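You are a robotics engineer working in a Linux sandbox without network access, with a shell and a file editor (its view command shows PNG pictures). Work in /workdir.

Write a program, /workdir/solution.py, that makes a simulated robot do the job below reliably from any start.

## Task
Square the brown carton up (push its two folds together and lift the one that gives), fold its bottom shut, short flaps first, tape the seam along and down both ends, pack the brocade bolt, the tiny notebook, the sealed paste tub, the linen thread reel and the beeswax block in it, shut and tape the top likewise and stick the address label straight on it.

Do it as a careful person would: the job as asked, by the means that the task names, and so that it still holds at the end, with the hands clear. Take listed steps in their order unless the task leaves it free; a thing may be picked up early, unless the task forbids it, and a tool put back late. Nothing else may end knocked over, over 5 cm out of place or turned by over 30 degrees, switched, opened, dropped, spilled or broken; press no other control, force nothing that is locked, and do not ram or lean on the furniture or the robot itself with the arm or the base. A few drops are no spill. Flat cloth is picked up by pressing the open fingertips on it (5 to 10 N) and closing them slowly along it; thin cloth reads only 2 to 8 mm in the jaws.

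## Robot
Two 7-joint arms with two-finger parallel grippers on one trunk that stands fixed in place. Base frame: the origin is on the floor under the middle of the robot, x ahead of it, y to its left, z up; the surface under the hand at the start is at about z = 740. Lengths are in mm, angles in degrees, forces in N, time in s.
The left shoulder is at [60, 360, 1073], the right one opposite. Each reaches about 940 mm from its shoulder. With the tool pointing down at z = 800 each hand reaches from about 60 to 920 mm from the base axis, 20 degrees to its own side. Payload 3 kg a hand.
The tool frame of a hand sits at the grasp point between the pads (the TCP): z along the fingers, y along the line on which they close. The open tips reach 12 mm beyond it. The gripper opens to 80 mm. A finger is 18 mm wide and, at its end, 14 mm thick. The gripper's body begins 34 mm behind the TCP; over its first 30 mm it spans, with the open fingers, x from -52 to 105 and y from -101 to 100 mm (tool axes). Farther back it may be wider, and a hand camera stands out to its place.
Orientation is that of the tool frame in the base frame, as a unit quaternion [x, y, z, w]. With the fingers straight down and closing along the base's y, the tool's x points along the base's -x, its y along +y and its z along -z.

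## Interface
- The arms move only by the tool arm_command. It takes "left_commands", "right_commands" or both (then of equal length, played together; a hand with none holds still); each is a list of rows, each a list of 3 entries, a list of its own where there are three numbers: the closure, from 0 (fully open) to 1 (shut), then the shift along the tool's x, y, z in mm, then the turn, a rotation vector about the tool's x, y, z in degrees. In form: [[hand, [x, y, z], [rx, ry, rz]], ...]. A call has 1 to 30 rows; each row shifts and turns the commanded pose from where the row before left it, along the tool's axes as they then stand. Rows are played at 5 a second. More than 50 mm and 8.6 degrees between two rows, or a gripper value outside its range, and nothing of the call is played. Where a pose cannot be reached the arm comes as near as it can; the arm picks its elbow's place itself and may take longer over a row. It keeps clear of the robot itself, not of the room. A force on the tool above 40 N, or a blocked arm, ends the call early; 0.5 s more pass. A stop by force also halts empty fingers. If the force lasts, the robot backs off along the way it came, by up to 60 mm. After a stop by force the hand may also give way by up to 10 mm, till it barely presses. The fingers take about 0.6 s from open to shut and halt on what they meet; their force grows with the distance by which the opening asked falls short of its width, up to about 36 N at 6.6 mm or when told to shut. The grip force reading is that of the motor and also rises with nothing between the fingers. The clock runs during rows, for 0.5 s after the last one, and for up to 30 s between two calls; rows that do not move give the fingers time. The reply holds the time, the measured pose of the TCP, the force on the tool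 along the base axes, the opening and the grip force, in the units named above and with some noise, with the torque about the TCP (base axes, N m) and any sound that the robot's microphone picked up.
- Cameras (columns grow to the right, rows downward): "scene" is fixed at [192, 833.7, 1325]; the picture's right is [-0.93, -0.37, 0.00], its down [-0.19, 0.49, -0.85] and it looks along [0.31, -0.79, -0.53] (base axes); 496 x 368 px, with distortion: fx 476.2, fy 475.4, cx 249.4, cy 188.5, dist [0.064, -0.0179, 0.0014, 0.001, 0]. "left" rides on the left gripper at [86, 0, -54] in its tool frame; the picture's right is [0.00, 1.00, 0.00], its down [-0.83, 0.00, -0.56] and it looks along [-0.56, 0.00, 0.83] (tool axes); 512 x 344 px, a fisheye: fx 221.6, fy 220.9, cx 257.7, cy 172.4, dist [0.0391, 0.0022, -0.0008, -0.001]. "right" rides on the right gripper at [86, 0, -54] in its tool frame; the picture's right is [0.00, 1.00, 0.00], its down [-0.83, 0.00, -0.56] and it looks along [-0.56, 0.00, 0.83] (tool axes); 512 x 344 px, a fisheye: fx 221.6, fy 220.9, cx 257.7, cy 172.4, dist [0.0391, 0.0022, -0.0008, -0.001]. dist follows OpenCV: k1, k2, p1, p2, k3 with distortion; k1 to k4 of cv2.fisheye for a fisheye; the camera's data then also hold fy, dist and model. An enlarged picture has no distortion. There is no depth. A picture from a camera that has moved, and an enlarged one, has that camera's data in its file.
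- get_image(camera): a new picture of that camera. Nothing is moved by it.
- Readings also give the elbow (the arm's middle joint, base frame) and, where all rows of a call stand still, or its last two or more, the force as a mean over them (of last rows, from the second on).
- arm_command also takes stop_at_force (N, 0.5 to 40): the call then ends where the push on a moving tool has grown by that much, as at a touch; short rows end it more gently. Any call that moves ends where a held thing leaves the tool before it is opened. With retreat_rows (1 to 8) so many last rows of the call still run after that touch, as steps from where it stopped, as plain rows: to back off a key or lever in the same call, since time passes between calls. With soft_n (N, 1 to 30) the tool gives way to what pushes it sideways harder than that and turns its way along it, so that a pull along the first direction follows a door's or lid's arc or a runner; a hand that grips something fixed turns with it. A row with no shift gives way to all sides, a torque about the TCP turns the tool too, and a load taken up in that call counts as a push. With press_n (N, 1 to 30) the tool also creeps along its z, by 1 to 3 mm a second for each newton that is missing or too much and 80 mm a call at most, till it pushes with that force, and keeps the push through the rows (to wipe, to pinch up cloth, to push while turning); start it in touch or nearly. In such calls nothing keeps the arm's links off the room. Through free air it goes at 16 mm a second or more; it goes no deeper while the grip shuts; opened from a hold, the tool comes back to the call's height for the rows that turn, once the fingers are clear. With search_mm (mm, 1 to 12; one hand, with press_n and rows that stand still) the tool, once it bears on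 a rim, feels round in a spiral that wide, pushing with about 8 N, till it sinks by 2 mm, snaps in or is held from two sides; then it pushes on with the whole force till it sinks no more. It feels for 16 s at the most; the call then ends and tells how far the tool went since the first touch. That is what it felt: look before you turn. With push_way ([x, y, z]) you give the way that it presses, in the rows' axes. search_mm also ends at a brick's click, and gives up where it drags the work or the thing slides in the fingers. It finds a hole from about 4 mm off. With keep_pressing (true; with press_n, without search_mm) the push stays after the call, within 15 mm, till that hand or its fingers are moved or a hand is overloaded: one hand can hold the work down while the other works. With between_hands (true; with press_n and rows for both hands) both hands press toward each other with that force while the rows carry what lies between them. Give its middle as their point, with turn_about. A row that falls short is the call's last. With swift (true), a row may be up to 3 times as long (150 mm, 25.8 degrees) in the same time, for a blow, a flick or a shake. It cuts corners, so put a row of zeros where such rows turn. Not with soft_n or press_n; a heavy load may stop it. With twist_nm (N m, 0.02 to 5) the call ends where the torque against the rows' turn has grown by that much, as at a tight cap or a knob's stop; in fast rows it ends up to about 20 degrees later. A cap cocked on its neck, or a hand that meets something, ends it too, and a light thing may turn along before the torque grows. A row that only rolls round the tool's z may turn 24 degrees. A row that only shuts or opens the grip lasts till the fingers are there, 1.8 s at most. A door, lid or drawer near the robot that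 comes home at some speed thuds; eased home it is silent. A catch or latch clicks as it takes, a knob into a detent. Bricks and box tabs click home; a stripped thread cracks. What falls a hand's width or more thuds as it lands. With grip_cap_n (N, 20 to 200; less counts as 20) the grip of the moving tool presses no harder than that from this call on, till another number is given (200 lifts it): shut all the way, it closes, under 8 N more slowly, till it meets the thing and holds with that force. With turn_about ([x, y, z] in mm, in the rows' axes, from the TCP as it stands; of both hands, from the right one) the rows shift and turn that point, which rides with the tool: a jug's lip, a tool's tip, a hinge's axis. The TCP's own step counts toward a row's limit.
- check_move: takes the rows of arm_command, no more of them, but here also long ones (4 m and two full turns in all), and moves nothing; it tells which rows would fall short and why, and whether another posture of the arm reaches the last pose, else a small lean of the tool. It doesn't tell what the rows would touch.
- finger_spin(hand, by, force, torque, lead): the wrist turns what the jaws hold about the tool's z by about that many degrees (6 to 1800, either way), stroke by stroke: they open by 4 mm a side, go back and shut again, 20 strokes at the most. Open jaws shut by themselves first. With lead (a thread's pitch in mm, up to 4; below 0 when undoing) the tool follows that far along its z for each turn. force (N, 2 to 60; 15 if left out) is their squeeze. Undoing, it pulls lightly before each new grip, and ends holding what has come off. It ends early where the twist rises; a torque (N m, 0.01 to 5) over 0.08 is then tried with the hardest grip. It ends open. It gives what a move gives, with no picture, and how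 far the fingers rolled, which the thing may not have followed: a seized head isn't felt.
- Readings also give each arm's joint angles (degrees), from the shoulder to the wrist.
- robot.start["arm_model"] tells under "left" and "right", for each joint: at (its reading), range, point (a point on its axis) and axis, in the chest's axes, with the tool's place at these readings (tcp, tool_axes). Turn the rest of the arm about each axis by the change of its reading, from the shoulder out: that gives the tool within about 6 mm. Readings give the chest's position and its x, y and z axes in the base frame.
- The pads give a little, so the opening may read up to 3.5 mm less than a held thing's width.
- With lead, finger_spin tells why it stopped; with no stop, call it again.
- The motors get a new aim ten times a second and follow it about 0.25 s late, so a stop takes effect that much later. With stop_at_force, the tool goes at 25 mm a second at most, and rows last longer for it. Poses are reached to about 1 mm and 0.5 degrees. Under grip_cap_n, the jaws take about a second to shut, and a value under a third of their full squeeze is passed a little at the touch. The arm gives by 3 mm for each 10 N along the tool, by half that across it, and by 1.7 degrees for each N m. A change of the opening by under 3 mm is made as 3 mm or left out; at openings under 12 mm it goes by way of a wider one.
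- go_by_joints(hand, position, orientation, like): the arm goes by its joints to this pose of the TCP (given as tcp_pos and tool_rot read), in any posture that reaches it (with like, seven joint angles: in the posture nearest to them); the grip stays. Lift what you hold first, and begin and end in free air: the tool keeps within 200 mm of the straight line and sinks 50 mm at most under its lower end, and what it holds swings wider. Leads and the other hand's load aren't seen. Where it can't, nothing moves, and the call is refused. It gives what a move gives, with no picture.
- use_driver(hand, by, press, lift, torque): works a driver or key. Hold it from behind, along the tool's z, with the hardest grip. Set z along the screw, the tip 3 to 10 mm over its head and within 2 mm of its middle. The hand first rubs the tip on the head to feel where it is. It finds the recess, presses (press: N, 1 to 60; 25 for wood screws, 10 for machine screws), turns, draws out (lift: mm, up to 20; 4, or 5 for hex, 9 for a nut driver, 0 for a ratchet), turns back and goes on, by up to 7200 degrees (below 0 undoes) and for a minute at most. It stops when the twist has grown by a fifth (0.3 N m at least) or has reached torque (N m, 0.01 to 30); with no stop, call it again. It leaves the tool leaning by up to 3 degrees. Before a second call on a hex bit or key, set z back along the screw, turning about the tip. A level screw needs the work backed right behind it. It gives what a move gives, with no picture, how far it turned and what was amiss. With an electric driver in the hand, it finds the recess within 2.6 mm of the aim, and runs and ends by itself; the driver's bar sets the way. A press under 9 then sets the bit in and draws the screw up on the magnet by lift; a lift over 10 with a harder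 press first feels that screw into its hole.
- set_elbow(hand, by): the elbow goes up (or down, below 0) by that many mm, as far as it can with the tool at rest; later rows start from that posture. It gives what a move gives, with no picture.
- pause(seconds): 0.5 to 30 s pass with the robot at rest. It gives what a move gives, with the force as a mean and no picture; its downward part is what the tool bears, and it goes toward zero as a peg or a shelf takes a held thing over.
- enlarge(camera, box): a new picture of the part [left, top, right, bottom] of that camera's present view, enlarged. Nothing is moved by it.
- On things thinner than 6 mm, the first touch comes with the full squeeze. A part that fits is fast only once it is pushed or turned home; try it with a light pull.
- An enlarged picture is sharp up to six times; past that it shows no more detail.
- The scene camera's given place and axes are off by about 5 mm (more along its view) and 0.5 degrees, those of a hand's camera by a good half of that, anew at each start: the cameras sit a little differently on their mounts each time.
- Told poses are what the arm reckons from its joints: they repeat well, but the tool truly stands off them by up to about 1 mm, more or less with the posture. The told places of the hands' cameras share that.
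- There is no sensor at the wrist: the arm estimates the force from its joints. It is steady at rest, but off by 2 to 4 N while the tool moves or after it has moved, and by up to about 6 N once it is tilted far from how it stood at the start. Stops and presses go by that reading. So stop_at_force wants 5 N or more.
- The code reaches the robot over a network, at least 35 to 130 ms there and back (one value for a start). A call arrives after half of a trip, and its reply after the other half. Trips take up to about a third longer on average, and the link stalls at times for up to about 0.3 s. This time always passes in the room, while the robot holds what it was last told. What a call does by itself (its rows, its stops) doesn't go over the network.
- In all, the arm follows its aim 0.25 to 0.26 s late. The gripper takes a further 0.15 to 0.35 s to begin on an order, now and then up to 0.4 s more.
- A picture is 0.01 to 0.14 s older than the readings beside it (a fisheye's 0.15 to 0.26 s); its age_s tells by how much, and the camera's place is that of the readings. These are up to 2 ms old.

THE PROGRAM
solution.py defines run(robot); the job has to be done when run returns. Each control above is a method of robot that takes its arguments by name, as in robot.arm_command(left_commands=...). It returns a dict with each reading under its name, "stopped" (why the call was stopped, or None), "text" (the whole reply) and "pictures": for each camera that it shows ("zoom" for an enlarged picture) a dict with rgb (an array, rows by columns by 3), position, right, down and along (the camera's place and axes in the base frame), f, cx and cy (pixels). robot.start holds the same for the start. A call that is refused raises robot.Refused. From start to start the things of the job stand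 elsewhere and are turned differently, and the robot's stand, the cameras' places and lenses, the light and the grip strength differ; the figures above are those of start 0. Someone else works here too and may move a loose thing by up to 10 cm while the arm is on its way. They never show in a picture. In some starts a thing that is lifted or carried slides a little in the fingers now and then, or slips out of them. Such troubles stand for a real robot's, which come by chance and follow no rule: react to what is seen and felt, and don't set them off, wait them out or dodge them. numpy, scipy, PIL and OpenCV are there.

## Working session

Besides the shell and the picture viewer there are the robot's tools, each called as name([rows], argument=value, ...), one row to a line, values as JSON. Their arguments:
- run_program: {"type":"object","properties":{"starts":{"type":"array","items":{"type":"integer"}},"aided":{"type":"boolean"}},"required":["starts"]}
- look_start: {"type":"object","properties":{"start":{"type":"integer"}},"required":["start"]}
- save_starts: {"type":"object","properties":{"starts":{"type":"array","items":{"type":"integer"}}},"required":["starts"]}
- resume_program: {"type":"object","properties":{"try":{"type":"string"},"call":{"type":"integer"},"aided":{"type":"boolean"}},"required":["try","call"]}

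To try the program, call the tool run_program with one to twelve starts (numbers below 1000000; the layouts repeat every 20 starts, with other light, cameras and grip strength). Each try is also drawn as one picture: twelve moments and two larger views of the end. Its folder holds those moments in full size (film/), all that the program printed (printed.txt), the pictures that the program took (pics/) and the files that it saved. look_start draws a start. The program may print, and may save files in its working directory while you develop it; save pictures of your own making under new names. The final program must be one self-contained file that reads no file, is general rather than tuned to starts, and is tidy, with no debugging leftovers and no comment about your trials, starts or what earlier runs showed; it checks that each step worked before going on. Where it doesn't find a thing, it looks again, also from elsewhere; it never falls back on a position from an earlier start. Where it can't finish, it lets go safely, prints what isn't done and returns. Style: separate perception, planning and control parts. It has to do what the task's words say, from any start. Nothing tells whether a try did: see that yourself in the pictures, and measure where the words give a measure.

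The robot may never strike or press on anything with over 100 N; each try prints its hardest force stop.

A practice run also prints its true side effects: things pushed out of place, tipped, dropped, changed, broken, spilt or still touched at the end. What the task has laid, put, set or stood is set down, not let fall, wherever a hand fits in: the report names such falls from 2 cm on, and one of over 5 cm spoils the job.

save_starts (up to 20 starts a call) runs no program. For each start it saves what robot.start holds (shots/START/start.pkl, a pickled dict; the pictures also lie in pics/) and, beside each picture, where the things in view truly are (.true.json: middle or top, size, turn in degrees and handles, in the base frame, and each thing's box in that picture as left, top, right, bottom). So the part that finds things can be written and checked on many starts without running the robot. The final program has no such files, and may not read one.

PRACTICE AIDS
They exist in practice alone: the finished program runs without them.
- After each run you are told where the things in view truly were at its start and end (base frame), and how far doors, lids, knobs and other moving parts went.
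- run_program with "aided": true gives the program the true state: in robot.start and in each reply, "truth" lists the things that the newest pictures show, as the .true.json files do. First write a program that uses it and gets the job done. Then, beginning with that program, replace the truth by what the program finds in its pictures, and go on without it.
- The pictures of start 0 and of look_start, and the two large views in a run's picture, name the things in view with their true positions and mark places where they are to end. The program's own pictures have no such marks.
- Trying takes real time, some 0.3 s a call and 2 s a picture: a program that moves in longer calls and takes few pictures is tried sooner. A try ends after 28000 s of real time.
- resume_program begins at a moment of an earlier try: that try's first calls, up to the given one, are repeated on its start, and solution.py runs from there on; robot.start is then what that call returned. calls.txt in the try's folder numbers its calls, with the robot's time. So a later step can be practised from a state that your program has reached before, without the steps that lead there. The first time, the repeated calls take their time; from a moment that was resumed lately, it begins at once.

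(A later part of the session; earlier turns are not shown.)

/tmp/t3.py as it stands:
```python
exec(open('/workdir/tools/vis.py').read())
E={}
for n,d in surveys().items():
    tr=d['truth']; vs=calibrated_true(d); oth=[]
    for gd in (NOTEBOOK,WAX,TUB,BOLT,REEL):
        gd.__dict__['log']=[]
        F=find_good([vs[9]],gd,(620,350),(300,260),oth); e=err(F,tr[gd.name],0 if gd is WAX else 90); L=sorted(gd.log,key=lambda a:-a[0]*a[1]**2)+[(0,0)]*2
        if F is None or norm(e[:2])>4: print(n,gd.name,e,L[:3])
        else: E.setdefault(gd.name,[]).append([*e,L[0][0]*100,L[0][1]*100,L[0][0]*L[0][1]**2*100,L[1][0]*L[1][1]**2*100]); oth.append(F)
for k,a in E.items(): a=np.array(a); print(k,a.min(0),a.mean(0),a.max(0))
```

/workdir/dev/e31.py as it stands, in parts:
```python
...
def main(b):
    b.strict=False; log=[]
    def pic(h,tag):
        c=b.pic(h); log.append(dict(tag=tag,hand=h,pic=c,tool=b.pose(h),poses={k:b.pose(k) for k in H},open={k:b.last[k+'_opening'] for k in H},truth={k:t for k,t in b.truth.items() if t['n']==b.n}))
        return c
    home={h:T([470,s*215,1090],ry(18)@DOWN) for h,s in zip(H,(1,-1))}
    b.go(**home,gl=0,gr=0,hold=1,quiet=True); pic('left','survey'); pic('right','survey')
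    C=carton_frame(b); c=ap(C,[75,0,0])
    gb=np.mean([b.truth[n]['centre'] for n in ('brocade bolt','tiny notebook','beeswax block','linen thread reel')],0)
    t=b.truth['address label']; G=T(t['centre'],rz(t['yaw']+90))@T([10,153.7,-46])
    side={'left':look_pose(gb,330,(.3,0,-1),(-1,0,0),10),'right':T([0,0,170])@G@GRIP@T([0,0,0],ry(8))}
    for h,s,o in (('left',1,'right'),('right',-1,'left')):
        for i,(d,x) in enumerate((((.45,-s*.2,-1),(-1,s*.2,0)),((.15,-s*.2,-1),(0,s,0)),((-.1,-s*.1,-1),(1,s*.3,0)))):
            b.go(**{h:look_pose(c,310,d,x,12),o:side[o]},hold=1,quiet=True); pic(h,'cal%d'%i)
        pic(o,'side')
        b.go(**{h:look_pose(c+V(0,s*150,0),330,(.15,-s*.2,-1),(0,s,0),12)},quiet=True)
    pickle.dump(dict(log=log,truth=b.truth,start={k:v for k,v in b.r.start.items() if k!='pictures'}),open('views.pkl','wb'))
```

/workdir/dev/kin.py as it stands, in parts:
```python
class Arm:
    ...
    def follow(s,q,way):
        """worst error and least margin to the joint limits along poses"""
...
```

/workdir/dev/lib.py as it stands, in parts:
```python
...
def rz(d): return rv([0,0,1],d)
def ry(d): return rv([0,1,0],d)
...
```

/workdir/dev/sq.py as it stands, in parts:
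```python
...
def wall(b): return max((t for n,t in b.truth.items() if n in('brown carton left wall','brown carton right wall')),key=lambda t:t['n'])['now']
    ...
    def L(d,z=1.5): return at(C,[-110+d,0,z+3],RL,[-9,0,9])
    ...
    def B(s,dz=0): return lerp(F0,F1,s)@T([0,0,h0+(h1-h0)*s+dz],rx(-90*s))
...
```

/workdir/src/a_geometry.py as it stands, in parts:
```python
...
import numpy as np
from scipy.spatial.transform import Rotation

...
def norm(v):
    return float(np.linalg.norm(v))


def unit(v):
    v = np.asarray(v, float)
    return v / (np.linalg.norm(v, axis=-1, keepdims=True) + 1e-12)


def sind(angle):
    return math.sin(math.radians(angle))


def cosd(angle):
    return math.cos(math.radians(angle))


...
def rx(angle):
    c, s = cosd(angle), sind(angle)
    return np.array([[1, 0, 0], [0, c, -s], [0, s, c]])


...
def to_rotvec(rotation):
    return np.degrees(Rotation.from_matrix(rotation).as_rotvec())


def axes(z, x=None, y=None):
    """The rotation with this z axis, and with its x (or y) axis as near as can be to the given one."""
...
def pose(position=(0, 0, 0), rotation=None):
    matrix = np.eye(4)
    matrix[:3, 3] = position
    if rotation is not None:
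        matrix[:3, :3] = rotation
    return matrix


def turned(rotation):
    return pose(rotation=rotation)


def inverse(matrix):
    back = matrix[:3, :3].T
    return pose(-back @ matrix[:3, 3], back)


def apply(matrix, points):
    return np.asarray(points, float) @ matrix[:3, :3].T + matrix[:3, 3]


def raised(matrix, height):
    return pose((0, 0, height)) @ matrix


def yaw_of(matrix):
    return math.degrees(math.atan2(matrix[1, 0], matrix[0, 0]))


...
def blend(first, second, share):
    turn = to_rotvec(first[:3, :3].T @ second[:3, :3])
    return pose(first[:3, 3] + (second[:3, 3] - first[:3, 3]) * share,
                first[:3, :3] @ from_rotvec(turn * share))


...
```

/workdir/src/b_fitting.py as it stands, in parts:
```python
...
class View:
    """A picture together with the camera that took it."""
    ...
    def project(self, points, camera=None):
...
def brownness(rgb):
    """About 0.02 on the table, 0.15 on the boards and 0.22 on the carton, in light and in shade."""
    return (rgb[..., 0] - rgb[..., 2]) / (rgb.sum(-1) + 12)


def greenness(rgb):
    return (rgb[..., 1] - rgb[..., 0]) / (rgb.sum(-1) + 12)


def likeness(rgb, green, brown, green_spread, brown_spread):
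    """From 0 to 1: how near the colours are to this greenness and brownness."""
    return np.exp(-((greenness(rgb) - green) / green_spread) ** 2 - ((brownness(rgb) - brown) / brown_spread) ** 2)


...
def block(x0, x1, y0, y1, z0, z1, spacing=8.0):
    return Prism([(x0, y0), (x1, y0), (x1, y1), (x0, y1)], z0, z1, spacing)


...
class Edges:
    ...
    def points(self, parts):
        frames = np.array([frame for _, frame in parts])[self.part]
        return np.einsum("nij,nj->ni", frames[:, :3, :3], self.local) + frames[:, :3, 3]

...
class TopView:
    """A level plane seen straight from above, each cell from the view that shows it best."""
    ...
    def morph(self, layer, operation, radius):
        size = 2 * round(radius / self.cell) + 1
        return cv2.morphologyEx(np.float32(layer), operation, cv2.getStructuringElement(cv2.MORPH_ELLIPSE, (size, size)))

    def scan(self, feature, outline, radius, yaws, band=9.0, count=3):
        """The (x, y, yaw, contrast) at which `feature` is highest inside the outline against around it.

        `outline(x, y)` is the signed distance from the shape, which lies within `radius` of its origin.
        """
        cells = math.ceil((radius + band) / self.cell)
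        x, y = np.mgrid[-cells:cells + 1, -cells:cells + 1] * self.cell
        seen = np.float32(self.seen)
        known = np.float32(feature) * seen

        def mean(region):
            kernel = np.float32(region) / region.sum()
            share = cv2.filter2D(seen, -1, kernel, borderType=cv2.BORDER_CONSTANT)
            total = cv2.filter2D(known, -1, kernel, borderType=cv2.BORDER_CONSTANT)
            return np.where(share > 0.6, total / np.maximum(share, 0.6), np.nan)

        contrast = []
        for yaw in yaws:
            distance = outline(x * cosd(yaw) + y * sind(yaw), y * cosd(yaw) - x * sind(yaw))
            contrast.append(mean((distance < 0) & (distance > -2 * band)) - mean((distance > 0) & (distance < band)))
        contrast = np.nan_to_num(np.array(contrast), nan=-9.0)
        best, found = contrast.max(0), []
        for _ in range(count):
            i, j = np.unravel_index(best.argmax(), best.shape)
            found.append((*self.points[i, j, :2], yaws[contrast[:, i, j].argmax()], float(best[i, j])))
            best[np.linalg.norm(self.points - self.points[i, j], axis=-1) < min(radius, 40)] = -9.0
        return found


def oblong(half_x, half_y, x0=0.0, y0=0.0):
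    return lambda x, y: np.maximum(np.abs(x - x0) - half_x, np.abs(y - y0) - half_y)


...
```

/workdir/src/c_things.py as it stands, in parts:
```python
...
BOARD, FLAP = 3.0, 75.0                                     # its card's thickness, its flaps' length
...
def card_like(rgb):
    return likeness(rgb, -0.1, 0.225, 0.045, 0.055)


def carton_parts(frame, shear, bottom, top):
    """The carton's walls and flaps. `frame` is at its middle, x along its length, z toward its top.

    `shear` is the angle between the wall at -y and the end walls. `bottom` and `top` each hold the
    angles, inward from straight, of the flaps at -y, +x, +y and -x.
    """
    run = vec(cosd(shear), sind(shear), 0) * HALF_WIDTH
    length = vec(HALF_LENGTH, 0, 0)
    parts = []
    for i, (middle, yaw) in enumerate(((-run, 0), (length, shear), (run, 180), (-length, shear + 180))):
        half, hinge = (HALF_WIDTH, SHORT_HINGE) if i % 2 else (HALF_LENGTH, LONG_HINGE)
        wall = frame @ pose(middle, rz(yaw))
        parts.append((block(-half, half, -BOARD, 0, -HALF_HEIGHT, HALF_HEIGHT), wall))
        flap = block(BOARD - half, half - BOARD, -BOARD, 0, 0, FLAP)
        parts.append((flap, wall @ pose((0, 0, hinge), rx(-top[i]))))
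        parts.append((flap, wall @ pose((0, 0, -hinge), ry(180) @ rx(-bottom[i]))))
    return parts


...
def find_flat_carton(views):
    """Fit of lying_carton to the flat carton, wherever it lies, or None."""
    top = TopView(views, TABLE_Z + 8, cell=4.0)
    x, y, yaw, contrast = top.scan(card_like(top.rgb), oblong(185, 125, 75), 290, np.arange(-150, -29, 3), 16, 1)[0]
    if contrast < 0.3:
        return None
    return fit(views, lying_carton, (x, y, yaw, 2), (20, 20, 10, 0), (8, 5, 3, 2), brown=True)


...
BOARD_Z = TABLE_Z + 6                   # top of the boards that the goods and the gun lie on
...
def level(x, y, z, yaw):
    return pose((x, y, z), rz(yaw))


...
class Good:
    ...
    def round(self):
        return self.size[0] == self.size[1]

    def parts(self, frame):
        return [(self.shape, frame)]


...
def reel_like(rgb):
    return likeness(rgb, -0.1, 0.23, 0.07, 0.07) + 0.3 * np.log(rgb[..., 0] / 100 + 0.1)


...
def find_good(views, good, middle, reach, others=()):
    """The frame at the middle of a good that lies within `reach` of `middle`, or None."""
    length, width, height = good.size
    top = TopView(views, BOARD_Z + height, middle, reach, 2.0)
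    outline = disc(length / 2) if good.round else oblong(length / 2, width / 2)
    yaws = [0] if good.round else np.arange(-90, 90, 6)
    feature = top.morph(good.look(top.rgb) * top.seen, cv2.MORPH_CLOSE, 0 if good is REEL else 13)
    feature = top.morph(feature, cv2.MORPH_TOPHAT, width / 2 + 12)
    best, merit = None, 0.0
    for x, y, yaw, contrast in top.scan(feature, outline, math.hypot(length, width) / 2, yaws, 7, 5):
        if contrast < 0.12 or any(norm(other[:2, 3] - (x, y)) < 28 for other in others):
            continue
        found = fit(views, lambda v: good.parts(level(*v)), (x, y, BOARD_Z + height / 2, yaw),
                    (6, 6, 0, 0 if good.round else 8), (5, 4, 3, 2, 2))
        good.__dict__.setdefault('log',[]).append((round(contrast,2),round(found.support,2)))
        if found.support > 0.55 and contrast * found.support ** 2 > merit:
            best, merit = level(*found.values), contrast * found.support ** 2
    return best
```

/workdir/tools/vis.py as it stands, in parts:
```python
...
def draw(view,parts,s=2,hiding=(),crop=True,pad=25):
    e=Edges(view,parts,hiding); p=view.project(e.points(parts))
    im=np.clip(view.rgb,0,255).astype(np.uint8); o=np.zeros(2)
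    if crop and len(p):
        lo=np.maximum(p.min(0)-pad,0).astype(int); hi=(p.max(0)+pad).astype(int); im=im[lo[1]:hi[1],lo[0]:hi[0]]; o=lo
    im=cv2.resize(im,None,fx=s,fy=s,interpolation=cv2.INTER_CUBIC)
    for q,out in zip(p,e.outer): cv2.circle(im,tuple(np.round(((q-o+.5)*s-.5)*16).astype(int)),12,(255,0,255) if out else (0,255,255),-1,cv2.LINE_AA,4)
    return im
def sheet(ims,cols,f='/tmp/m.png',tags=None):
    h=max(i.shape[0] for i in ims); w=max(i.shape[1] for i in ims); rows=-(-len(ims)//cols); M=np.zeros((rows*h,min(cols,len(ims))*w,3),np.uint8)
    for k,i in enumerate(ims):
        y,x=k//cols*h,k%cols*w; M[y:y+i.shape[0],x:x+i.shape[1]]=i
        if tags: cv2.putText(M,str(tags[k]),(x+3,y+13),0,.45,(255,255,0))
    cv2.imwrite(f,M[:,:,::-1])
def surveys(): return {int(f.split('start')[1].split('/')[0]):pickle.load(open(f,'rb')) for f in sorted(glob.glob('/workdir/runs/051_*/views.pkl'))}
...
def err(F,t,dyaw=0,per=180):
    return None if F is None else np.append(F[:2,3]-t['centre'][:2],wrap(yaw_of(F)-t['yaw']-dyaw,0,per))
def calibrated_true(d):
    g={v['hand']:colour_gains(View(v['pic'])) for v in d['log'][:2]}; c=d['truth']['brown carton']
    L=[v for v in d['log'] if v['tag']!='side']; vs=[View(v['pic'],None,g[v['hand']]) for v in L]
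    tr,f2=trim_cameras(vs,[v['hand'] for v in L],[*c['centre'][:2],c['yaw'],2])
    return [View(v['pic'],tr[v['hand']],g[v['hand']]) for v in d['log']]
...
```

View /tmp/m.png

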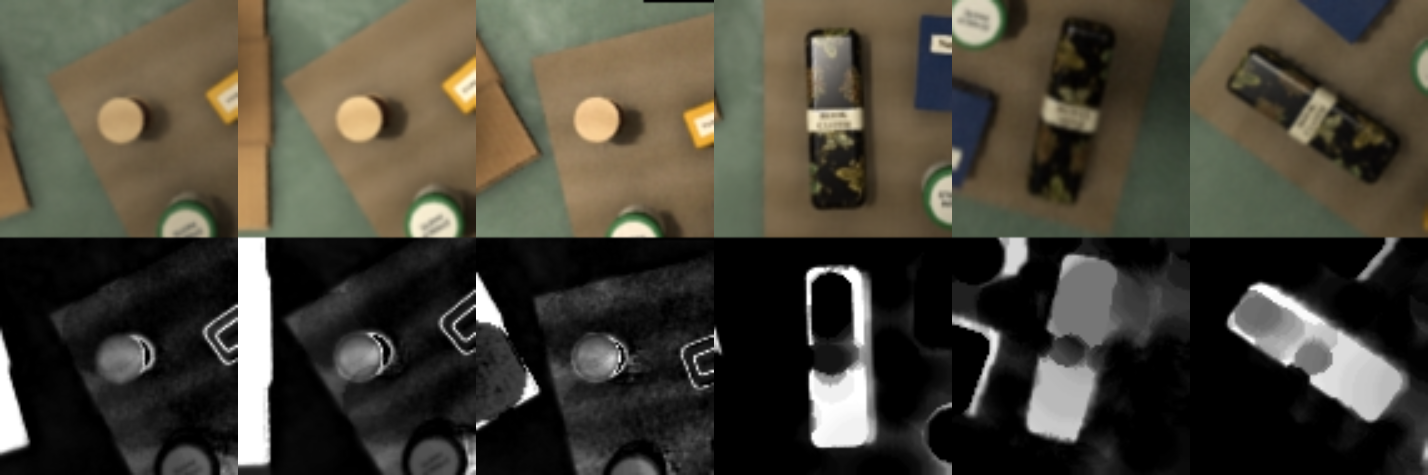

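```bash
cd /workdir; python3 - <<'E'
s=open('src/b_fitting.py').read()
i=s.index('    def scan(self'); j=s.index('def oblong')
s=s[:i]+'''    def edge_directions(self):
        """The clearness of the edge at each cell, times the cosine and sine of twice its direction."""
        light = cv2.GaussianBlur(self.rgb.mean(-1), (0, 0), 2)[..., None] + 25
        whole = cv2.erode(np.uint8(self.seen), np.ones((3, 3), np.uint8))[..., None]
        dx, dy = (2 * np.gradient(self.rgb, axis=i) / light * whole for i in (0, 1))
        dx, dy = (2 * d - 1.5 * d.mean(-1, keepdims=True) for d in (dx, dy))
        cosine, sine = (dx * dx - dy * dy).sum(-1), 2 * (dx * dy).sum(-1)
        scale = np.hypot(cosine, sine) + 0.01
        return np.float32(cosine / scale), np.float32(sine / scale)

    def scan(self, feature, outline, radius, yaws, band=9.0, count=1):
        """The (x, y, yaw, score) at which a shape fits best, from 0 to about 1.

        Half of the score is for `feature` being higher inside the outline than around it, half for
        edges along it. `outline(x, y)` is the signed distance from the shape, within `radius` of its origin.
        """
        cells = math.ceil((radius + band) / self.cell)
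        x, y = np.mgrid[-cells:cells + 1, -cells:cells + 1] * self.cell
        seen = np.float32(self.seen)
        known = np.float32(feature) * seen
        cosine, sine = self.edge_directions()

        def correlate(layer, kernel):
            return cv2.filter2D(layer, -1, np.float32(kernel), borderType=cv2.BORDER_CONSTANT)

        def mean(region):
            share = correlate(seen, region / region.sum())
            return np.where(share > 0.6, correlate(known, region / region.sum()) / np.maximum(share, 0.6), np.nan)

        scores = []
        for yaw in yaws:
            distance = outline(x * cosd(yaw) + y * sind(yaw), y * cosd(yaw) - x * sind(yaw))
            contrast = mean((distance < 0) & (distance > -2 * band)) - mean((distance > 0) & (distance < band))
            rim = np.clip(1 - np.abs(distance) / (1.2 * self.cell), 0, 1)
            twice = 2 * np.arctan2(*np.gradient(distance)[::-1])
            edges = (correlate(cosine, rim * np.cos(twice)) + correlate(sine, rim * np.sin(twice))) / rim.sum()
            scores.append((contrast + edges) / 2)
        scores = np.nan_to_num(np.array(scores), nan=-1.0)
        best, found = scores.max(0), []
        for _ in range(count):
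            i, j = np.unravel_index(best.argmax(), best.shape)
            found.append((*self.points[i, j, :2], yaws[scores[:, i, j].argmax()], float(best[i, j])))
            best[np.linalg.norm(self.points - self.points[i, j], axis=-1) < min(radius, 40)] = -1.0
        return found


'''+s[j:]
open('src/b_fitting.py','w').write(s)
s=open('src/c_things.py').read()
s=s.replace('contrast','score').replace("score < 0.12 or","score < 0.3 or").replace("np.arange(-90, 90, 6)","np.arange(-90, 90, 4)")
s=s.replace("likeness(rgb, -0.1, 0.23, 0.07, 0.07) + 0.3 * np.log(rgb[..., 0] / 100 + 0.1)","np.clip(np.log(rgb[..., 0] / 100 + 0.1) + 1, 0, 2) * likeness(rgb, -0.09, 0.21, 0.1, 0.11)")
open('src/c_things.py','w').write(s)
E
python3 /tmp/t3.py
```

```text
117 brocade bolt [-0.7  4.1 -0.1] [(0.54, 0.75), (0.41, 0.62), (0, 0)]
tiny notebook [-3.1 -2.3 -1.3 84.  92.  74.2  0. ] [-0.8 -0.1 -0.2 87.9 97.8 84.2  8.2] [  0.8   2.    0.5  92.  100.   92.   27.9]
beeswax block [-2.7 -2.4 -0.5 75.  55.  23.3  0. ] [-0.6 -0.3  0.2 82.2 84.2 61.6 12.2] [  0.7   0.5   2.9  90.  100.   90.   22.7]
sealed paste tub [ -1.9  -0.5 -88.   71.  100.   71.    0. ] [ -0.5   0.2 -23.7  77.2 100.   77.2   6.7] [  0.8   1.1  81.   84.  100.   84.   13.1]
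brocade bolt [-2.9 -2.5 -2.3 46.  66.  20.   8.5] [-1.2  0.  -0.3 55.6 78.7 35.  13.9] [ 0.2  2.1  0.7 64.  88.  44.1 20.2]
linen thread reel [ -1.5  -0.8 -88.   53.  100.   53.    3.9] [ -0.7   0.2 -23.7  73.8 100.   73.8   6.5] [  0.5   1.3  81.   91.  100.   91.    8.3]
```

```bash
cd /workdir; cat > /tmp/t6.py <<'E'
exec(open('/workdir/tools/vis.py').read())
sys.path.insert(0,'tools'); import json
def tru(n):
    d={}
    for f in glob.glob('/workdir/shots/%d/pics/*.true.json'%n):
        t=json.load(open(f))
        for x in (t if isinstance(t,list) else t.get('things')): d[x['name']]=x
    return d
ims=[]
for n in (0,12):
    t=tru(n)['carton leaflet']; print(t)
    st=pickle.load(open('shots/%d/start.pkl'%n,'rb')); p=st['pictures']['scene']; v=View(p)
    F=level(*t['centre'][:2],740,t['yaw']); a,b,h=t['size']
    im=cv2.resize(p['rgb'],None,fx=2,fy=2,interpolation=cv2.INTER_CUBIC)
    for sx in (-1,1):
        for sy in (-1,1):
            q=v.project(apply(F,[[sx*a/2,sy*b/2,0],[sx*a/2,sy*b/2,h]]))*2; cv2.line(im,tuple(q[0].astype(int)),tuple(q[1].astype(int)),(255,0,255) if sy<0 else (0,255,255))
    ims.append(im[:520,:760])
sheet(ims,2)
for n in range(20):
    t=tru(n).get('carton leaflet'); print(n,t and (t['centre'][:2],t['yaw']),end='; ')
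E
python3 /tmp/t6.py
```

```text
{'name': 'carton leaflet', 'centre': [843.0, -137.0, 873.0], 'size': [420.0, 193.0, 265.0], 'yaw': -96.0, 'tilt': 0, 'foot_top_z': [740.0, 1005.0], 'box': [-5, 175, 159, 320]}Traceback (most recent call last):
  File "/tmp/t6.py", line 11, in <module>
    t=tru(n)['carton leaflet']; print(t)
      ~~~~~~^^^^^^^^^^^^^^^^^^
KeyError: 'carton leaflet'
```

View /tmp/m.png

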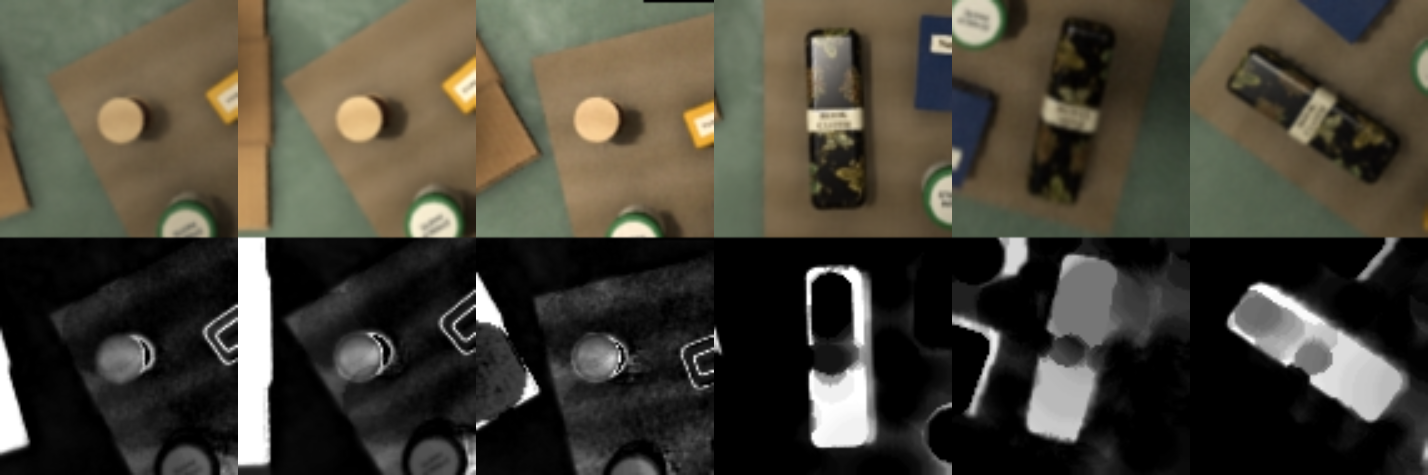

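```bash
cd /workdir; cat >> src/c_things.py <<'E'
def near_boundary(top, region, columns):
    """The line (x at y = 0, slope) along which a region begins, seen from the robot."""
    x, y = top.points[region[:, columns].argmax(0), columns, :2].T
    half = len(y) // 2
    slope = float(np.median((x[-half:] - x[:half]) / (y[-half:] - y[:half])))
    return float(np.median(x - slope * y)), slope


def find_table_edge(top):
    """The frame on the table's front edge, with x pointing onto the table, or None."""
    green = top.morph(top.seen & (greenness(top.rgb) > 0.012), cv2.MORPH_OPEN, 4) > 0
    columns = np.flatnonzero(green.any(0) & (np.abs(top.points[0, :, 1]) < 420))
    if len(columns) < 60:
        return None
    x, slope = near_boundary(top, green, columns)
    return level(x, 0, TABLE_Z, -math.degrees(math.atan(slope)))


def find_leaflet(top):
    """The frame at the middle of the leaflet's foot, with x pointing away from the robot, or None."""
    white = top.seen & (top.rgb.min(-1) > 95) & (np.abs(brownness(top.rgb) - 0.05) < 0.05)
    white &= (greenness(top.rgb) < 0.012) & (top.points[..., 0] > 560)
    white = top.morph(top.morph(white, cv2.MORPH_CLOSE, 6), cv2.MORPH_OPEN, 6)
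    count, labels, sizes, _ = cv2.connectedComponentsWithStats(np.uint8(white))
    if count < 2:
        return None
    sheet = labels == 1 + sizes[1:, cv2.CC_STAT_WIDTH].argmax()
    columns = np.flatnonzero(sheet.any(0))
    if len(columns) * top.cell < 200:
        return None
    x, slope = near_boundary(top, sheet, columns)
    foot = top.points[sheet & (np.abs(top.points[..., 0] - x - slope * top.points[..., 1]) < 20)]
    y = (foot[:, 1].min() + foot[:, 1].max()) / 2
    return level(x + slope * y, y, TABLE_Z, -math.degrees(math.atan(slope)))


GOODS_BOARD_HALF = (170.0, 110.0)


def find_goods_board(views):
    """The frame on top of the goods' board, with x along its length, or None."""
    top = TopView(views, BOARD_Z, (650, 350), (420, 360), 4.0)
    wood = np.clip((0.02 - greenness(top.rgb)) * 14, 0, 1) * (1 - card_like(top.rgb))
    x, y, yaw, score = top.scan(wood, oblong(*GOODS_BOARD_HALF), 205, np.arange(-90, 90, 3), 12)[0]
    half_x, half_y = GOODS_BOARD_HALF
    found = fit(views, lambda v: [(block(-half_x, half_x, -half_y, half_y, -6, 0), level(*v))],
                (x, y, BOARD_Z, yaw), (10, 10, 0, 5), (5, 3, 2), brown=True)
    return level(*found.values) if score > 0.25 else None


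E
cat > /tmp/t6.py <<'E'
exec(open('/workdir/tools/vis.py').read())
ims=[]; out={}
for n,d in surveys().items():
    tr=d['truth']; vs=calibrated_true(d); top=TopView(vs,TABLE_Z); E=find_table_edge(top); L=find_leaflet(top); B=find_goods_board(vs)
    s='%d edge %.0f %.1f board %s'%(n,E[0,3],yaw_of(E),err(B,tr['goods board'],90))
    if L is not None:
        mod=lambda v:[(block(0,2,-210,210,0,296),level(v[0],v[1],740,v[2])@turned(ry(v[3])))]
        f=fit(vs,mod,[*L[:2,3],yaw_of(L),25],[20,20,5,15],(12,10,8,5,3,2))
        s+=' leaf %s %.0f fit %s %.2f'%(L[:2,3],yaw_of(L),f.values,f.support)
        if n in(100,112): ims+=[draw(vs[k],mod(f.values),1.5,pad=40) for k in (3,7)]
    print(s); out[n%20]=(E,L)
sheet(ims,4)
E
python3 /tmp/t6.py
```

```text
100 edge 299 -0.0 board [0.1 0.2 0.3] leaf [ 753.8 -133.5] -7 fit [ 752.9 -123.7   -6.4   29.4] 0.93
101 edge 398 -0.0 board [-0.3  2.2 -0.2] leaf [866.  -70.5] -2 fit [865.2 -64.1  -2.3  25.9] 0.94
102 edge 349 -0.4 board [ 1.4 -0.9  0.6] leaf [792.   16.5] 2 fit [789.5  34.3   2.1  26.7] 0.71
104 edge 299 -0.0 board [ 0.1  0.9 -0.1] leaf [767.1 -88.5] 1 fit [766.2 -93.    1.1  29.3] 0.95
105 edge 398 -0.0 board [ 0.6 -0.4 -0.2] leaf [868.3  85.5] -3 fit [868.4 104.1  -2.   26.6] 0.83
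106 edge 348 -0.4 board [ 0.2  0.2 -0.2] leaf [926.4 -78. ] 32 fit [935.  -81.4  41.4  11.7] 0.23
109 edge 500 -0.0 board [0.5 1.8 0.2] leaf [ 973. -102.] 3 fit [ 971.7 -110.3    2.7   31.1] 0.99
112 edge 248 -0.0 board [ 0.2 -1.1 -0.5] leaf [ 717.3 -120. ] -5 fit [ 716.3 -111.7   -4.8   28.1] 0.92
114 edge 400 -0.4 board [ 1.9  0.6 -0.4] leaf [863.7  -4.5] -2 fit [862.1  -4.1  -2.7  30.2] 0.98
116 edge 398 -0.0 board [ 0.5  1.5 -0.1] leaf [865.2 -48. ] 1 fit [864.2 -43.8   0.7  25.3] 0.97
117 edge 347 -0.0 board [ 0.2 -1.1  0. ] leaf [824.5 -78. ] -3 fit [822.6 -66.9  -3.9  24.9] 0.94
119 edge 296 -0.0 board [-1.7 -0.7 -0.2] leaf [744.1 -97.5] -5 fit [744.9 -87.7  -5.   30.9] 0.92
```

```bash
cd /workdir; python3 - <<'E'
s=open('src/c_things.py').read()
i=s.index('def near_boundary'); j=s.index('GOODS_BOARD_HALF')
s=s[:i]+'''def find_table(views):
    """The x of the table's front edge, and a function of y: the x up to which the table lies open. Or None."""
    top = TopView(views, TABLE_Z, (700, 0), (540, 480))
    green = top.morph(top.seen & (greenness(top.rgb) > 0.027), cv2.MORPH_OPEN, 10) > 0
    if green.any(0).mean() < 0.6:
        return None
    x, y = top.points[:, 0, 0], top.points[0, :, 1]
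    front = float(np.percentile(x[green.argmax(0)][green.any(0)], 30))
    back = np.where(green, x[:, None], 0).max(0)
    back = np.where(back > front + 380, back, x[-1])
    return front, lambda at: np.interp(at, y, minimum_filter1d(median_filter(back, 15), 15))


'''+s[j:]
s=s.replace('''        flap = block(BOARD - half, half - BOARD, -BOARD, 0, 0, FLAP)
        parts.append((flap, wall @ pose((0, 0, hinge), rx(-top[i]))))
        parts.append((flap, wall @ pose((0, 0, -hinge), ry(180) @ rx(-bottom[i]))))''','''        flap = block(BOARD - half, half - BOARD, -BOARD / 2, BOARD / 2, 0, FLAP)
        parts.append((flap, wall @ pose((0, -BOARD / 2, hinge), rx(-top[i]))))
        parts.append((flap, wall @ pose((0, -BOARD / 2, -hinge), ry(180) @ rx(-bottom[i]))))''')
open('src/c_things.py','w').write(s)
s=open('src/a_geometry.py').read()
s=s.replace('from scipy.spatial','from scipy.ndimage import grey_dilation, median_filter, minimum_filter1d\nfrom scipy.spatial')
open('src/a_geometry.py','w').write(s)
E
cat > /tmp/t6.py <<'E'
exec(open('/workdir/tools/vis.py').read())
ims=[]
for n,d in surveys().items():
    tr=d['truth']; vs=calibrated_true(d); f,b=find_table(vs); print(n,f,np.round(b(np.arange(-400,301,100))),tr['address label']['centre'][:2])
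    if n in (100,102,105,119):
        for h in (740,): 
            t=TopView([vs[5]],h,(560,-650),(250,200),1.2); a=np.clip(t.rgb,0,255).astype(np.uint8)[::-1,::-1].copy()
            t=TopView([vs[1]],h,(560,-650),(250,200),1.2); b=np.clip(t.rgb,0,255).astype(np.uint8)[::-1,::-1].copy()
            a[208:]=b[208:]
            for y in range(-800,-450,50): cv2.putText(a,'|%d'%y,(int((-450-y)/1.2)-2,12+(y//50%2)*12),0,.33,(255,255,0))
            ims.append(a)
sheet(ims,4)
E
python3 /tmp/t6.py && echo ok
```

```text
100 301.0 [769. 727. 736. 748. 760. 770. 790. 772.] [503.0, -558.0]
101 400.0 [ 958.  856.  856.  859.  862.  865. 1019.  946.] [620.0, -453.0]
102 349.0 [ 799. 1237.  784.  787.  781.  781.  775.  919.] [558.0, -369.0]
104 298.0 [803. 763. 760. 760. 757. 757. 755. 688.] [543.0, -523.0]
105 400.0 [961. 937. 867. 856. 859. 862. 865. 907.] [648.0, -397.0]
106 349.0 [ 838.  886. 1009.  784.  790.  796.  804.  811.] [536.0, -442.0]
109 499.0 [ 992.  973.  970.  964.  961.  958. 1138.  973.] [748.0, -477.0]
112 250.0 [752. 697. 703. 709. 718. 727. 836. 787.] [465.0, -479.0]
114 400.0 [847. 889. 850. 850. 856. 859. 865. 850.] [632.0, -477.0]
116 400.0 [938. 886. 862. 859. 856. 859. 878. 940.] [630.0, -451.0]
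117 349.0 [872. 805. 805. 811. 820. 826. 856. 856.] [575.0, -508.0]
119 298.0 [790. 721. 727. 736. 745. 754. 976. 778.] [500.0, -435.0]
ok
```

View /tmp/m.png

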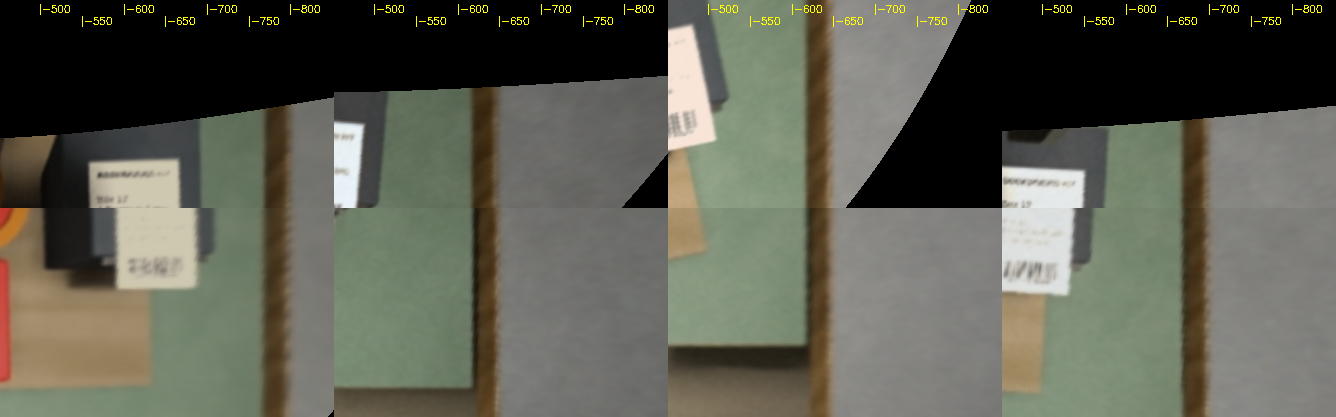

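```bash
cd /workdir
cat > src/e_poses.py <<'E'
# =============================================================================
# Planning: the hand poses of each step
#
# A "site" is a frame on the table under the carton's middle, with x along the
# seam (away from the robot). `side` is +1 for the left hand, -1 for the right.
# =============================================================================

HANDS = {"left": 1, "right": -1}
TIP = (0, 0, 12)                        # the fingers' end in the tool frame
FRONT_TIP, BACK_TIP = (9, 0, 12), (-9, 0, 12)       # its edges toward the camera and away from it
CAMERA = vec(86, 0, -54)
CAMERA_TILT = 34.1

BOTTOM_UP, ON_END, UPRIGHT = 126.5, HALF_LENGTH + BOARD, 52.5    # height of the carton's middle
RIM, LID = 49.5, 52.0                   # its walls' edge and its shut flaps' face, above its middle
OUTER_LENGTH, OUTER_WIDTH = HALF_LENGTH + BOARD, HALF_WIDTH + BOARD


def down(bearing):
    """Fingers straight down, the camera standing out toward this bearing."""
    return rz(bearing) @ np.diag([1.0, -1.0, -1.0])


def both(hand_pose, *steps):
    """Ways for the two hands from hand_pose(side, *step)."""
    return {hand: [hand_pose(side, *step) for step in steps] for hand, side in HANDS.items()}


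def looking(target, distance, direction, bearing, above=12):
    """The pose whose camera sees the target along `direction`, `above` degrees over the picture's middle."""
    rotation = axes(direction, x=(cosd(bearing), sind(bearing), 0)) @ ry(CAMERA_TILT - above)
    return pose(target - unit(direction) * distance - rotation @ CAMERA, rotation)


def survey_pose(side, x=400):
    return pose((x, side * 215, 1190), ry(6) @ down(180))


def trimming_poses(side, target):
    """Views from three sides, which tell a camera's own offsets from the carton's place."""
    return [looking(target, 310, (forward, -side * inward, -1), side * bearing)
            for forward, inward, bearing in ((0.45, 0.2, 169), (0.15, 0.2, 90), (-0.1, 0.1, 17))]


def watching(side, site, bearing=90, height=110):
    """A view of the carton from the hand's own side; at `bearing` 90 the camera is outside, at 180 near."""
    target = apply(site, (0, 0, height))
    eye = apply(site, (-150 * sind(bearing - 90), side * (215 + 45 * cosd(bearing - 90)), 430))
    if bearing == 90:
        return looking(target, norm(target - eye), target - eye, yaw_of(site) + side * 90)
    rotation = rz(yaw_of(site)) @ rx(-side * 12) @ down(side * bearing)
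    return pose(eye - rotation @ CAMERA, rotation)


# Squaring up. `flat` lies under the front wall's middle, with x toward the fold that lifts.

def lifting_fold(angle):
    return vec(HALF_LENGTH + 2 * HALF_WIDTH * cosd(angle) + BOARD * sind(angle), 0,
               BOARD + 2 * HALF_WIDTH * sind(angle) - BOARD * cosd(angle))


def on_low_fold(flat, push, height=1.5):
    """The shut left fingers against the fold that stays down, backing the carton."""
    return put(flat, (-HALF_LENGTH + push, 0, height + 3), down(180), (-9, 0, 9))


def off_rising_wall(flat, angle):
    """The same, but giving way to the end wall once that has risen as far as the hand."""
    corner = vec(43, 0, 54.5)
    shift = ry(-max(0, angle - 49)) @ corner - corner
    return on_low_fold(flat, shift[0], 1.5 + shift[2])


def on_lifting_fold(flat, angle, push, height=2.5):
    """The shut right fingers against the fold that lifts, pushing toward the other one."""
    fold = lifting_fold(angle)
    point = fold - push * unit(fold + vec(HALF_LENGTH, 0, 0)) + vec(0, 0, height)
    return put(flat, point, ry(-3) @ down(0), (-9, 0, 9))


def over_lifting_fold(flat, angle, push, height):
    """The open right hand with one finger behind the lifted fold and the other on the upper wall."""
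    point = (lifting_fold(angle)[0] - push, 0, 2 * BOARD + 2 * HALF_WIDTH * sind(angle) + height)
    return put(flat, point, ry(12) @ down(-90), (0, -40, -5))


# Rolling the carton a quarter turn between the two hands. The frames have x toward the robot's right.

@dataclass(frozen=True)
class Roll:
    half: float         # from the carton's middle to the walls that are squeezed
    heights: tuple      # of its middle, before and after
    lift: float
    grip: tuple         # y and z of the fingers from its middle, before the roll
    twist: float        # of the hands about the squeeze, before the roll

    def carton(self, start, end, share, lift=0.0):
        height = self.heights[0] + (self.heights[1] - self.heights[0]) * share + lift
        return blend(start, end, share) @ pose((0, 0, height), rx(-90 * share))

    def hand(self, side, carton, push, rise=0.0):
        rotation = rx(self.twist) @ ry(-75 * side) @ down(0 if side > 0 else 180)
        return raised(put(carton, (-side * (self.half - push), *self.grip), rotation, FRONT_TIP), rise)


STAND_UP = Roll(OUTER_LENGTH, (OUTER_WIDTH, BOTTOM_UP - 1), 75, (-20, 47), 35)
TIP_OVER = Roll(OUTER_WIDTH, (BOTTOM_UP + 0.5, ON_END), 65, (-45, 20), 40)
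SET_UPRIGHT = Roll(OUTER_WIDTH, (ON_END, UPRIGHT + 2), 60, (-28, 45), 80)


def crosswise(site):
    return site @ turned(rz(-90))


def on_standing_flap(site, height):
    """The right hand on the long flap at -y of the carton that stands bottom up."""
    return put(site, (0, -HALF_WIDTH - BOARD / 2, BOTTOM_UP + RIM + 58 + height), down(0))


# Folding. Heights count from the walls' upper edge, or from the shut flaps' face.

def at_short_flap(side, site, middle, x, height):
    """The open left hand at the far end, the right at the near end; the inner finger does the work."""
    return put(site, (side * x, side * 10, middle + RIM + height), down(90 * side), TIP)


def at_long_flap(side, site, middle, y, height, back=0):
    return put(site, (0, side * y, middle + RIM + height), rx(-20 * side) @ down(90 * side), (-9, 0, 12 - back))


def at_long_flap_edge(side, site, middle, angle, push):
    """The fingers' backs against the free edge of a long flap that stands `angle` outward."""
    return at_long_flap(side, site, middle, HALF_WIDTH + 76 * sind(angle) - push, 1.5 + 76 * cosd(angle), 12)


def spreading(side, site, angle, radius=56, rise=0):
    """The shut fingers on the inner face of a top flap that stands `angle` outward."""
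    point = (0, side * (HALF_WIDTH + radius * sind(angle)), UPRIGHT + LONG_HINGE - 0.5 + radius * cosd(angle) + rise)
    lean = np.interp(angle, (60, 160), (12, 26))
    return put(site, point, rx(-lean * side) @ down(90 * side), (np.interp(angle, (90, 110), (9, -9)), 0, 12))


FOLDING_ARC = ((85, 62), (62, 54), (52, 48), (44, 34), (40, 13))


def astride(site, middle, height, y=40):
    """The open left hand across the seam at the near end, its left finger at `y`."""
    return put(site, (-75, y, middle + LID + height), down(180), (0, 40, 12))


def on_right_flap(site, middle, y, height):
    return put(site, (80, -y, middle + LID + height), rx(25) @ down(0), (0, -12, 12))


def beside_seam(site, middle, height):
    """The left hand on the left flap, leaning out of the gun's way."""
    return put(site, (0, 58, middle + LID + height), rx(-40) @ down(90), FRONT_TIP)


# Taping.

GUN_GRIP = pose((-36, -18, 12), down(180))      # the right hand in the gun's frame
ROLLER = vec(141, -50.5, 0)
FAR_PITCH, NEAR_PITCH, CUT_PITCHES = 25, -60, (-52, -47, -43, -40, -37)
TAIL = 56                                       # how far the tape is to reach down each end


def taping(site, middle, x, height, pitch, y=0):
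    """The gun's frame, its roller's middle at x and `height`, its handle leaning `pitch` toward +x."""
    rotation = np.column_stack([(-sind(pitch), 0, -cosd(pitch)), (cosd(pitch), 0, -sind(pitch)), (0, -1, 0)])
    return put(site, (x, y, middle + LID + height), rotation, ROLLER)


def viewing_gun(gun):
    return looking(apply(gun, (-25, -45, 10)), 300, (0.25, 0, -1), yaw_of(gun) + 180, 14)


# The label: taken by the corner that stands off its feeder, and laid on the right flap.

LABEL_ON_GUN = pose((-10, -153.7, LABEL_Z - GUN_Z))
LABEL_PINCH = vec(-41, -32.5, 0)
LABEL_ON_LID = pose((0, -HALF_WIDTH / 2, UPRIGHT + LID))


def on_label(label, slope, height=0, back=0, roll=0):
    """The right hand at the label's corner, pointing along its y and `slope` downward."""
    rotation = ry(-roll) @ axes((0, cosd(slope), -sind(slope)), y=(0, 0, 1))
    return put(label, LABEL_PINCH + (0, 0, height), rotation, (0, 0, 6 + back))


def pressing_label(label, x, y, height):
    return put(label, (x, y, height), rx(-12) @ down(90), FRONT_TIP)


# Packing. The hand fits into the carton only lengthwise; crosswise it stays above the rim.

@dataclass(frozen=True)
class Stowage:
    good: Good
    grip: np.ndarray        # the left hand in the good's frame
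    width: float            # of the good between the fingers
    release: np.ndarray     # the hand in the site's frame


def stowage(good, depth, width, release, offset=0, tilt=0, bearing=180):
    grip = pose((offset, 0, good.size[2] / 2 + TIP[2] - depth), ry(tilt) @ down(bearing))
    return Stowage(good, grip, width, release)


FLOOR = 6.5
OVER_RIM = UPRIGHT + LONG_HINGE - 0.5 - 34      # TCP height at which the hand's body meets the rim
STOWAGES = (stowage(BOLT, 11, 46, pose((48, -17, OVER_RIM + 3), down(180)), offset=56, tilt=17),
            stowage(NOTEBOOK, 9, 54, pose((8, -16, OVER_RIM + 2), down(180))),
            stowage(TUB, 14, 48, pose((0, 44, FLOOR + 37), rx(-15) @ down(90)), tilt=-15),
            stowage(WAX, 12, 50, pose((8, -16, OVER_RIM + 4), down(180)), bearing=90),
            stowage(REEL, 14, 36, pose((0, 44, FLOOR + 75), down(90))))


E
python3 - <<'E'
exec(open('/workdir/tools/vis.py').read())
D=np.diag([-1.,1,-1]); print(rz(-90)@ry(15)@D); print(rx(-15)@down(90)); print(rx(15)@down(90))
E
```

```text
[[-0.   1.  -0. ]
 [ 1.   0.   0.3]
 [ 0.3  0.  -1. ]]
[[ 0.   1.   0. ]
 [ 1.  -0.  -0.3]
 [-0.3  0.  -1. ]]
[[ 0.   1.   0. ]
 [ 1.  -0.   0.3]
 [ 0.3 -0.  -1. ]]
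```

```bash
cd /workdir; python3 - <<'E'
s=open('src/e_poses.py').read()
i=s.index('@dataclass(frozen=True)\nclass Stowage')
s=s[:i]+'''@dataclass(frozen=True)
class Stowage:
    good: Good
    release: np.ndarray     # the left hand in the site's frame
    depth: float            # of the fingertips below the good's top
    turns: tuple            # the turns of the grip about the good that will do
    offset: float = 0.0     # of the grip from the good's middle
    tilt: float = 0.0

    def grips(self, frame):
        """Each pose of the hand on the good at `frame`, with the good's width between the fingers."""
        grip = pose((self.offset, 0, self.good.size[2] / 2 + TIP[2] - self.depth), ry(self.tilt) @ down(180))
        return [(frame @ turned(rz(turn)) @ grip, self.good.size[0 if turn % 180 == 90 else 1])
                for turn in self.turns]


FLOOR = 6.5
OVER_RIM = UPRIGHT + LONG_HINGE - 0.5 - 34      # TCP height at which the hand's body meets the rim
ALL_ROUND = tuple(range(0, 360, 30))
STOWAGES = (Stowage(BOLT, pose((48, -17, OVER_RIM + 3), down(180)), 11, (0, 180), offset=56, tilt=17),
            Stowage(NOTEBOOK, pose((8, -16, OVER_RIM + 2), down(180)), 9, (0, 180)),
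            Stowage(TUB, pose((0, 44, FLOOR + 37), rx(15) @ down(90)), 14, ALL_ROUND, tilt=15),
            Stowage(WAX, pose((8, -16, OVER_RIM + 4), down(180)), 12, (0, 90, 180, 270)),
            Stowage(REEL, pose((0, 44, FLOOR + 75), down(90)), 14, ALL_ROUND))


'''
open('src/e_poses.py','w').write(s)
E
cat > tools/ikmap.py <<'E'
exec(open('/workdir/tools/vis.py').read())
sys.path.insert(0,'/workdir/dev'); import lib
exec(open('/workdir/dev/kin.py').read(),lib.__dict__)
st=pickle.load(open('/workdir/runs/051_start100/views.pkl','rb'))['start']; A={h:lib.Arm(st,h) for h in HANDS}
Q0=vec(0,10,0,120,0,70,0)
def seqs(B):
    S={}
    G=level(B[0,3]+20,-330,775,0)
    for m,nm in ((BOTTOM_UP,'b'),(UPRIGHT,'t')):
        t=lambda *a,**k: taping(B,m,*a,**k)@GUN_GRIP
        S['far'+nm]=('right',[raised(G@GUN_GRIP,200),t(130,110,20,y=-200),t(160,30,25),t(117,-55,25),t(110,15,0)])
        S['near'+nm]=('right',[raised(G@GUN_GRIP,200),t(130,110,20,y=-200),t(110,15,0),t(-110,9,-15),t(-122,17,-60),t(-130,-56,-60),t(-140,-56,-40)])
    S['shortL']=('left',[watching(1,B),at_short_flap(1,B,BOTTOM_UP,190,110),at_short_flap(1,B,UPRIGHT,185,52),at_short_flap(1,B,UPRIGHT,130,-35)])
    S['shortR']=('right',[watching(-1,B),at_short_flap(-1,B,BOTTOM_UP,190,110),at_short_flap(-1,B,UPRIGHT,185,52),at_short_flap(-1,B,UPRIGHT,130,-35)])
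    F=crosswise(B)
    for h,s in HANDS.items():
        S['flip'+h[0]]=(h,[watching(s,B,180)]+[r.hand(s,r.carton(F,F,k,l),p,u) for r in (TIP_OVER,SET_UPRIGHT) for k,l,p,u in ((0,0,-50,60),(0,0,4,0),(.5,60,4,0),(1,0,4,0),(1,0,-50,60))])
    S['label']=('right',[raised(on_label(G@LABEL_ON_GUN,27),100),raised(on_label(B@LABEL_ON_LID,5),100),on_label(B@LABEL_ON_LID,5,18)])
    return S
def check(B):
    o=[]
    for k,(h,w) in seqs(B).items():
        q,e,m=A[h].follow(Q0,w[:1]); q,e,m=A[h].follow(q,w[1:])
        if e>3: o.append('%s!%.0f'%(k,e))
        elif m[0]<4: o.append('%s:j%d'%(k,m[1]))
    return ' '.join(o)
if __name__=='__main__':
  for x in (380,430,480,530,580,630):
    for yaw in (0,-20):
        print(x,yaw,' | '.join('%d: %s'%(y,check(level(x,y,740,yaw))) for y in (-40,40,120,180)),flush=True)
E
time python3 tools/ikmap.py
```

```text
380 0 -40: nearb!107 neart:j4 flipl:j4 flipr:j4 | 40: nearb:j4 neart:j4 flipl:j4 flipr:j4 | 120: nearb!10 neart:j1 | 180: nearb!25 neart:j5
380 -20 -40: nearb!216 neart:j4 flipr!1167 label!63 | 40: nearb!172 neart!28 flipr!91 label!36 | 120: nearb!121 neart!103 flipr!27 label!24 | 180: nearb!90 neart!61 flipr!117 label!14
430 0 -40: nearb:j4 neart:j4 | 40: neart:j4 | 120:  | 180: nearb:j5
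430 -20 -40: nearb!80 neart:j4 flipr!113 label:j4 | 40: nearb!94 neart!9 flipr:j4 | 120: nearb!149 neart!74 flipr!11 | 180: nearb!114 neart!49 flipr!48
480 0 -40: nearb:j4 neart:j4 | 40: neart:j4 | 120:  | 180: 
480 -20 -40: nearb!48 flipr:j4 | 40: nearb!75 neart:j5 | 120: nearb!104 neart!19 flipr:j5 | 180: nearb!95 neart!33 flipr!8
530 0 -40: nearb:j4 neart:j4 | 40:  | 120:  | 180: farb!31 fart!9
530 -20 -40: nearb:j5 shortL!359 | 40: nearb!41 neart!24 | 120: nearb!72 neart!3 | 180: nearb!92 neart!18 flipr:j5
580 0 -40: shortL!26 | 40: farb!470 fart!373 | 120: farb!473 fart!344 | 180: farb!135 fart!306
580 -20 -40: shortL!224 | 40: nearb!7 shortL!15 | 120: nearb!32 neart:j5 | 180: nearb!73 neart!3
630 0 -40: farb!427 nearb!19 fart!87 neart!916 shortL!68 | 40: farb!137 nearb!928 fart!78 shortL!34 | 120: farb!135 nearb!4 fart!145 shortL!361 | 180: farb!218 nearb!7 fart!175
630 -20 -40: shortL!92 | 40: shortL!60 | 120: nearb:j5 shortL!309 | 180: nearb!14 neart:j5 shortL!372
real	0m20.883s
user	0m20.823s
sys	0m0.071s
```

```bash
cd /workdir; cat > dev/e32.py <<'E'
import time
def rows(A,way):
    out=[]
    for B in way:
        D=inverse(A)@B; out.append([0,D[:3,3].tolist(),to_rotvec(D[:3,:3]).tolist()]); A=B
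    return out
def run(robot):
    s=robot.start; P={h:pose(s[h+'_tcp_pos'],Rotation.from_quat(s[h+'_tool_rot']).as_matrix()) for h in HANDS}
    log=open('log.txt','w'); t0=time.time()
    for x in (440,490,540,570,600):
      for yaw in (10,0,-10,-20,-30):
        for y in (0,60,120,180):
            B=level(x,y,740,yaw); G=level(x+20,-330,775,0); S={}
            for m,nm in ((BOTTOM_UP,'b'),(UPRIGHT,'t')):
                t=lambda *a,**k: taping(B,m,*a,**k)@GUN_GRIP
                for p in (25,12): S['far%d'%p+nm]=('right',[raised(G@GUN_GRIP,200),t(100,110,10,y=-150),t(135,30,p),t(135,-55,p),t(110,15,0)])
                S['near'+nm]=('right',[raised(G@GUN_GRIP,200),t(100,110,10,y=-150),t(110,15,0),t(-110,9,-15),t(-122,17,-60),t(-130,-56,-60),t(-140,-56,-40)])
                S['shortL'+nm]=('left',[watching(1,B),at_short_flap(1,B,m,175,95),at_short_flap(1,B,m,175,52),at_short_flap(1,B,m,130,-35)])
            S['shortR']=('right',[watching(-1,B),at_short_flap(-1,B,BOTTOM_UP,175,95),at_short_flap(-1,B,UPRIGHT,175,52),at_short_flap(-1,B,UPRIGHT,130,-35)])
            F=crosswise(B)
            for h,sd in HANDS.items():
                S['flip'+h[0]]=(h,[watching(sd,B,180)]+[r.hand(sd,r.carton(F,F,k,l),p,u) for r in (TIP_OVER,SET_UPRIGHT) for k,l,p,u in ((0,0,-50,60),(0,0,4,0),(.5,60,4,0),(1,0,4,0),(1,0,-50,60))])
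            for k,(h,w) in S.items():
                try: r=robot.check_move(**{h+'_commands':rows(P[h],w)}); txt=r['text']
                except Exception as e: txt='REFUSED '+str(e); r={}
                log.write('%d %d %d %s %s\n'%(x,yaw,y,k,txt.replace('\n',' / ')))
    print(list(r.keys()),time.time()-t0)
E
cat src/[a-e]_*.py dev/e32.py > solution.py
```

```text
(no output)
```

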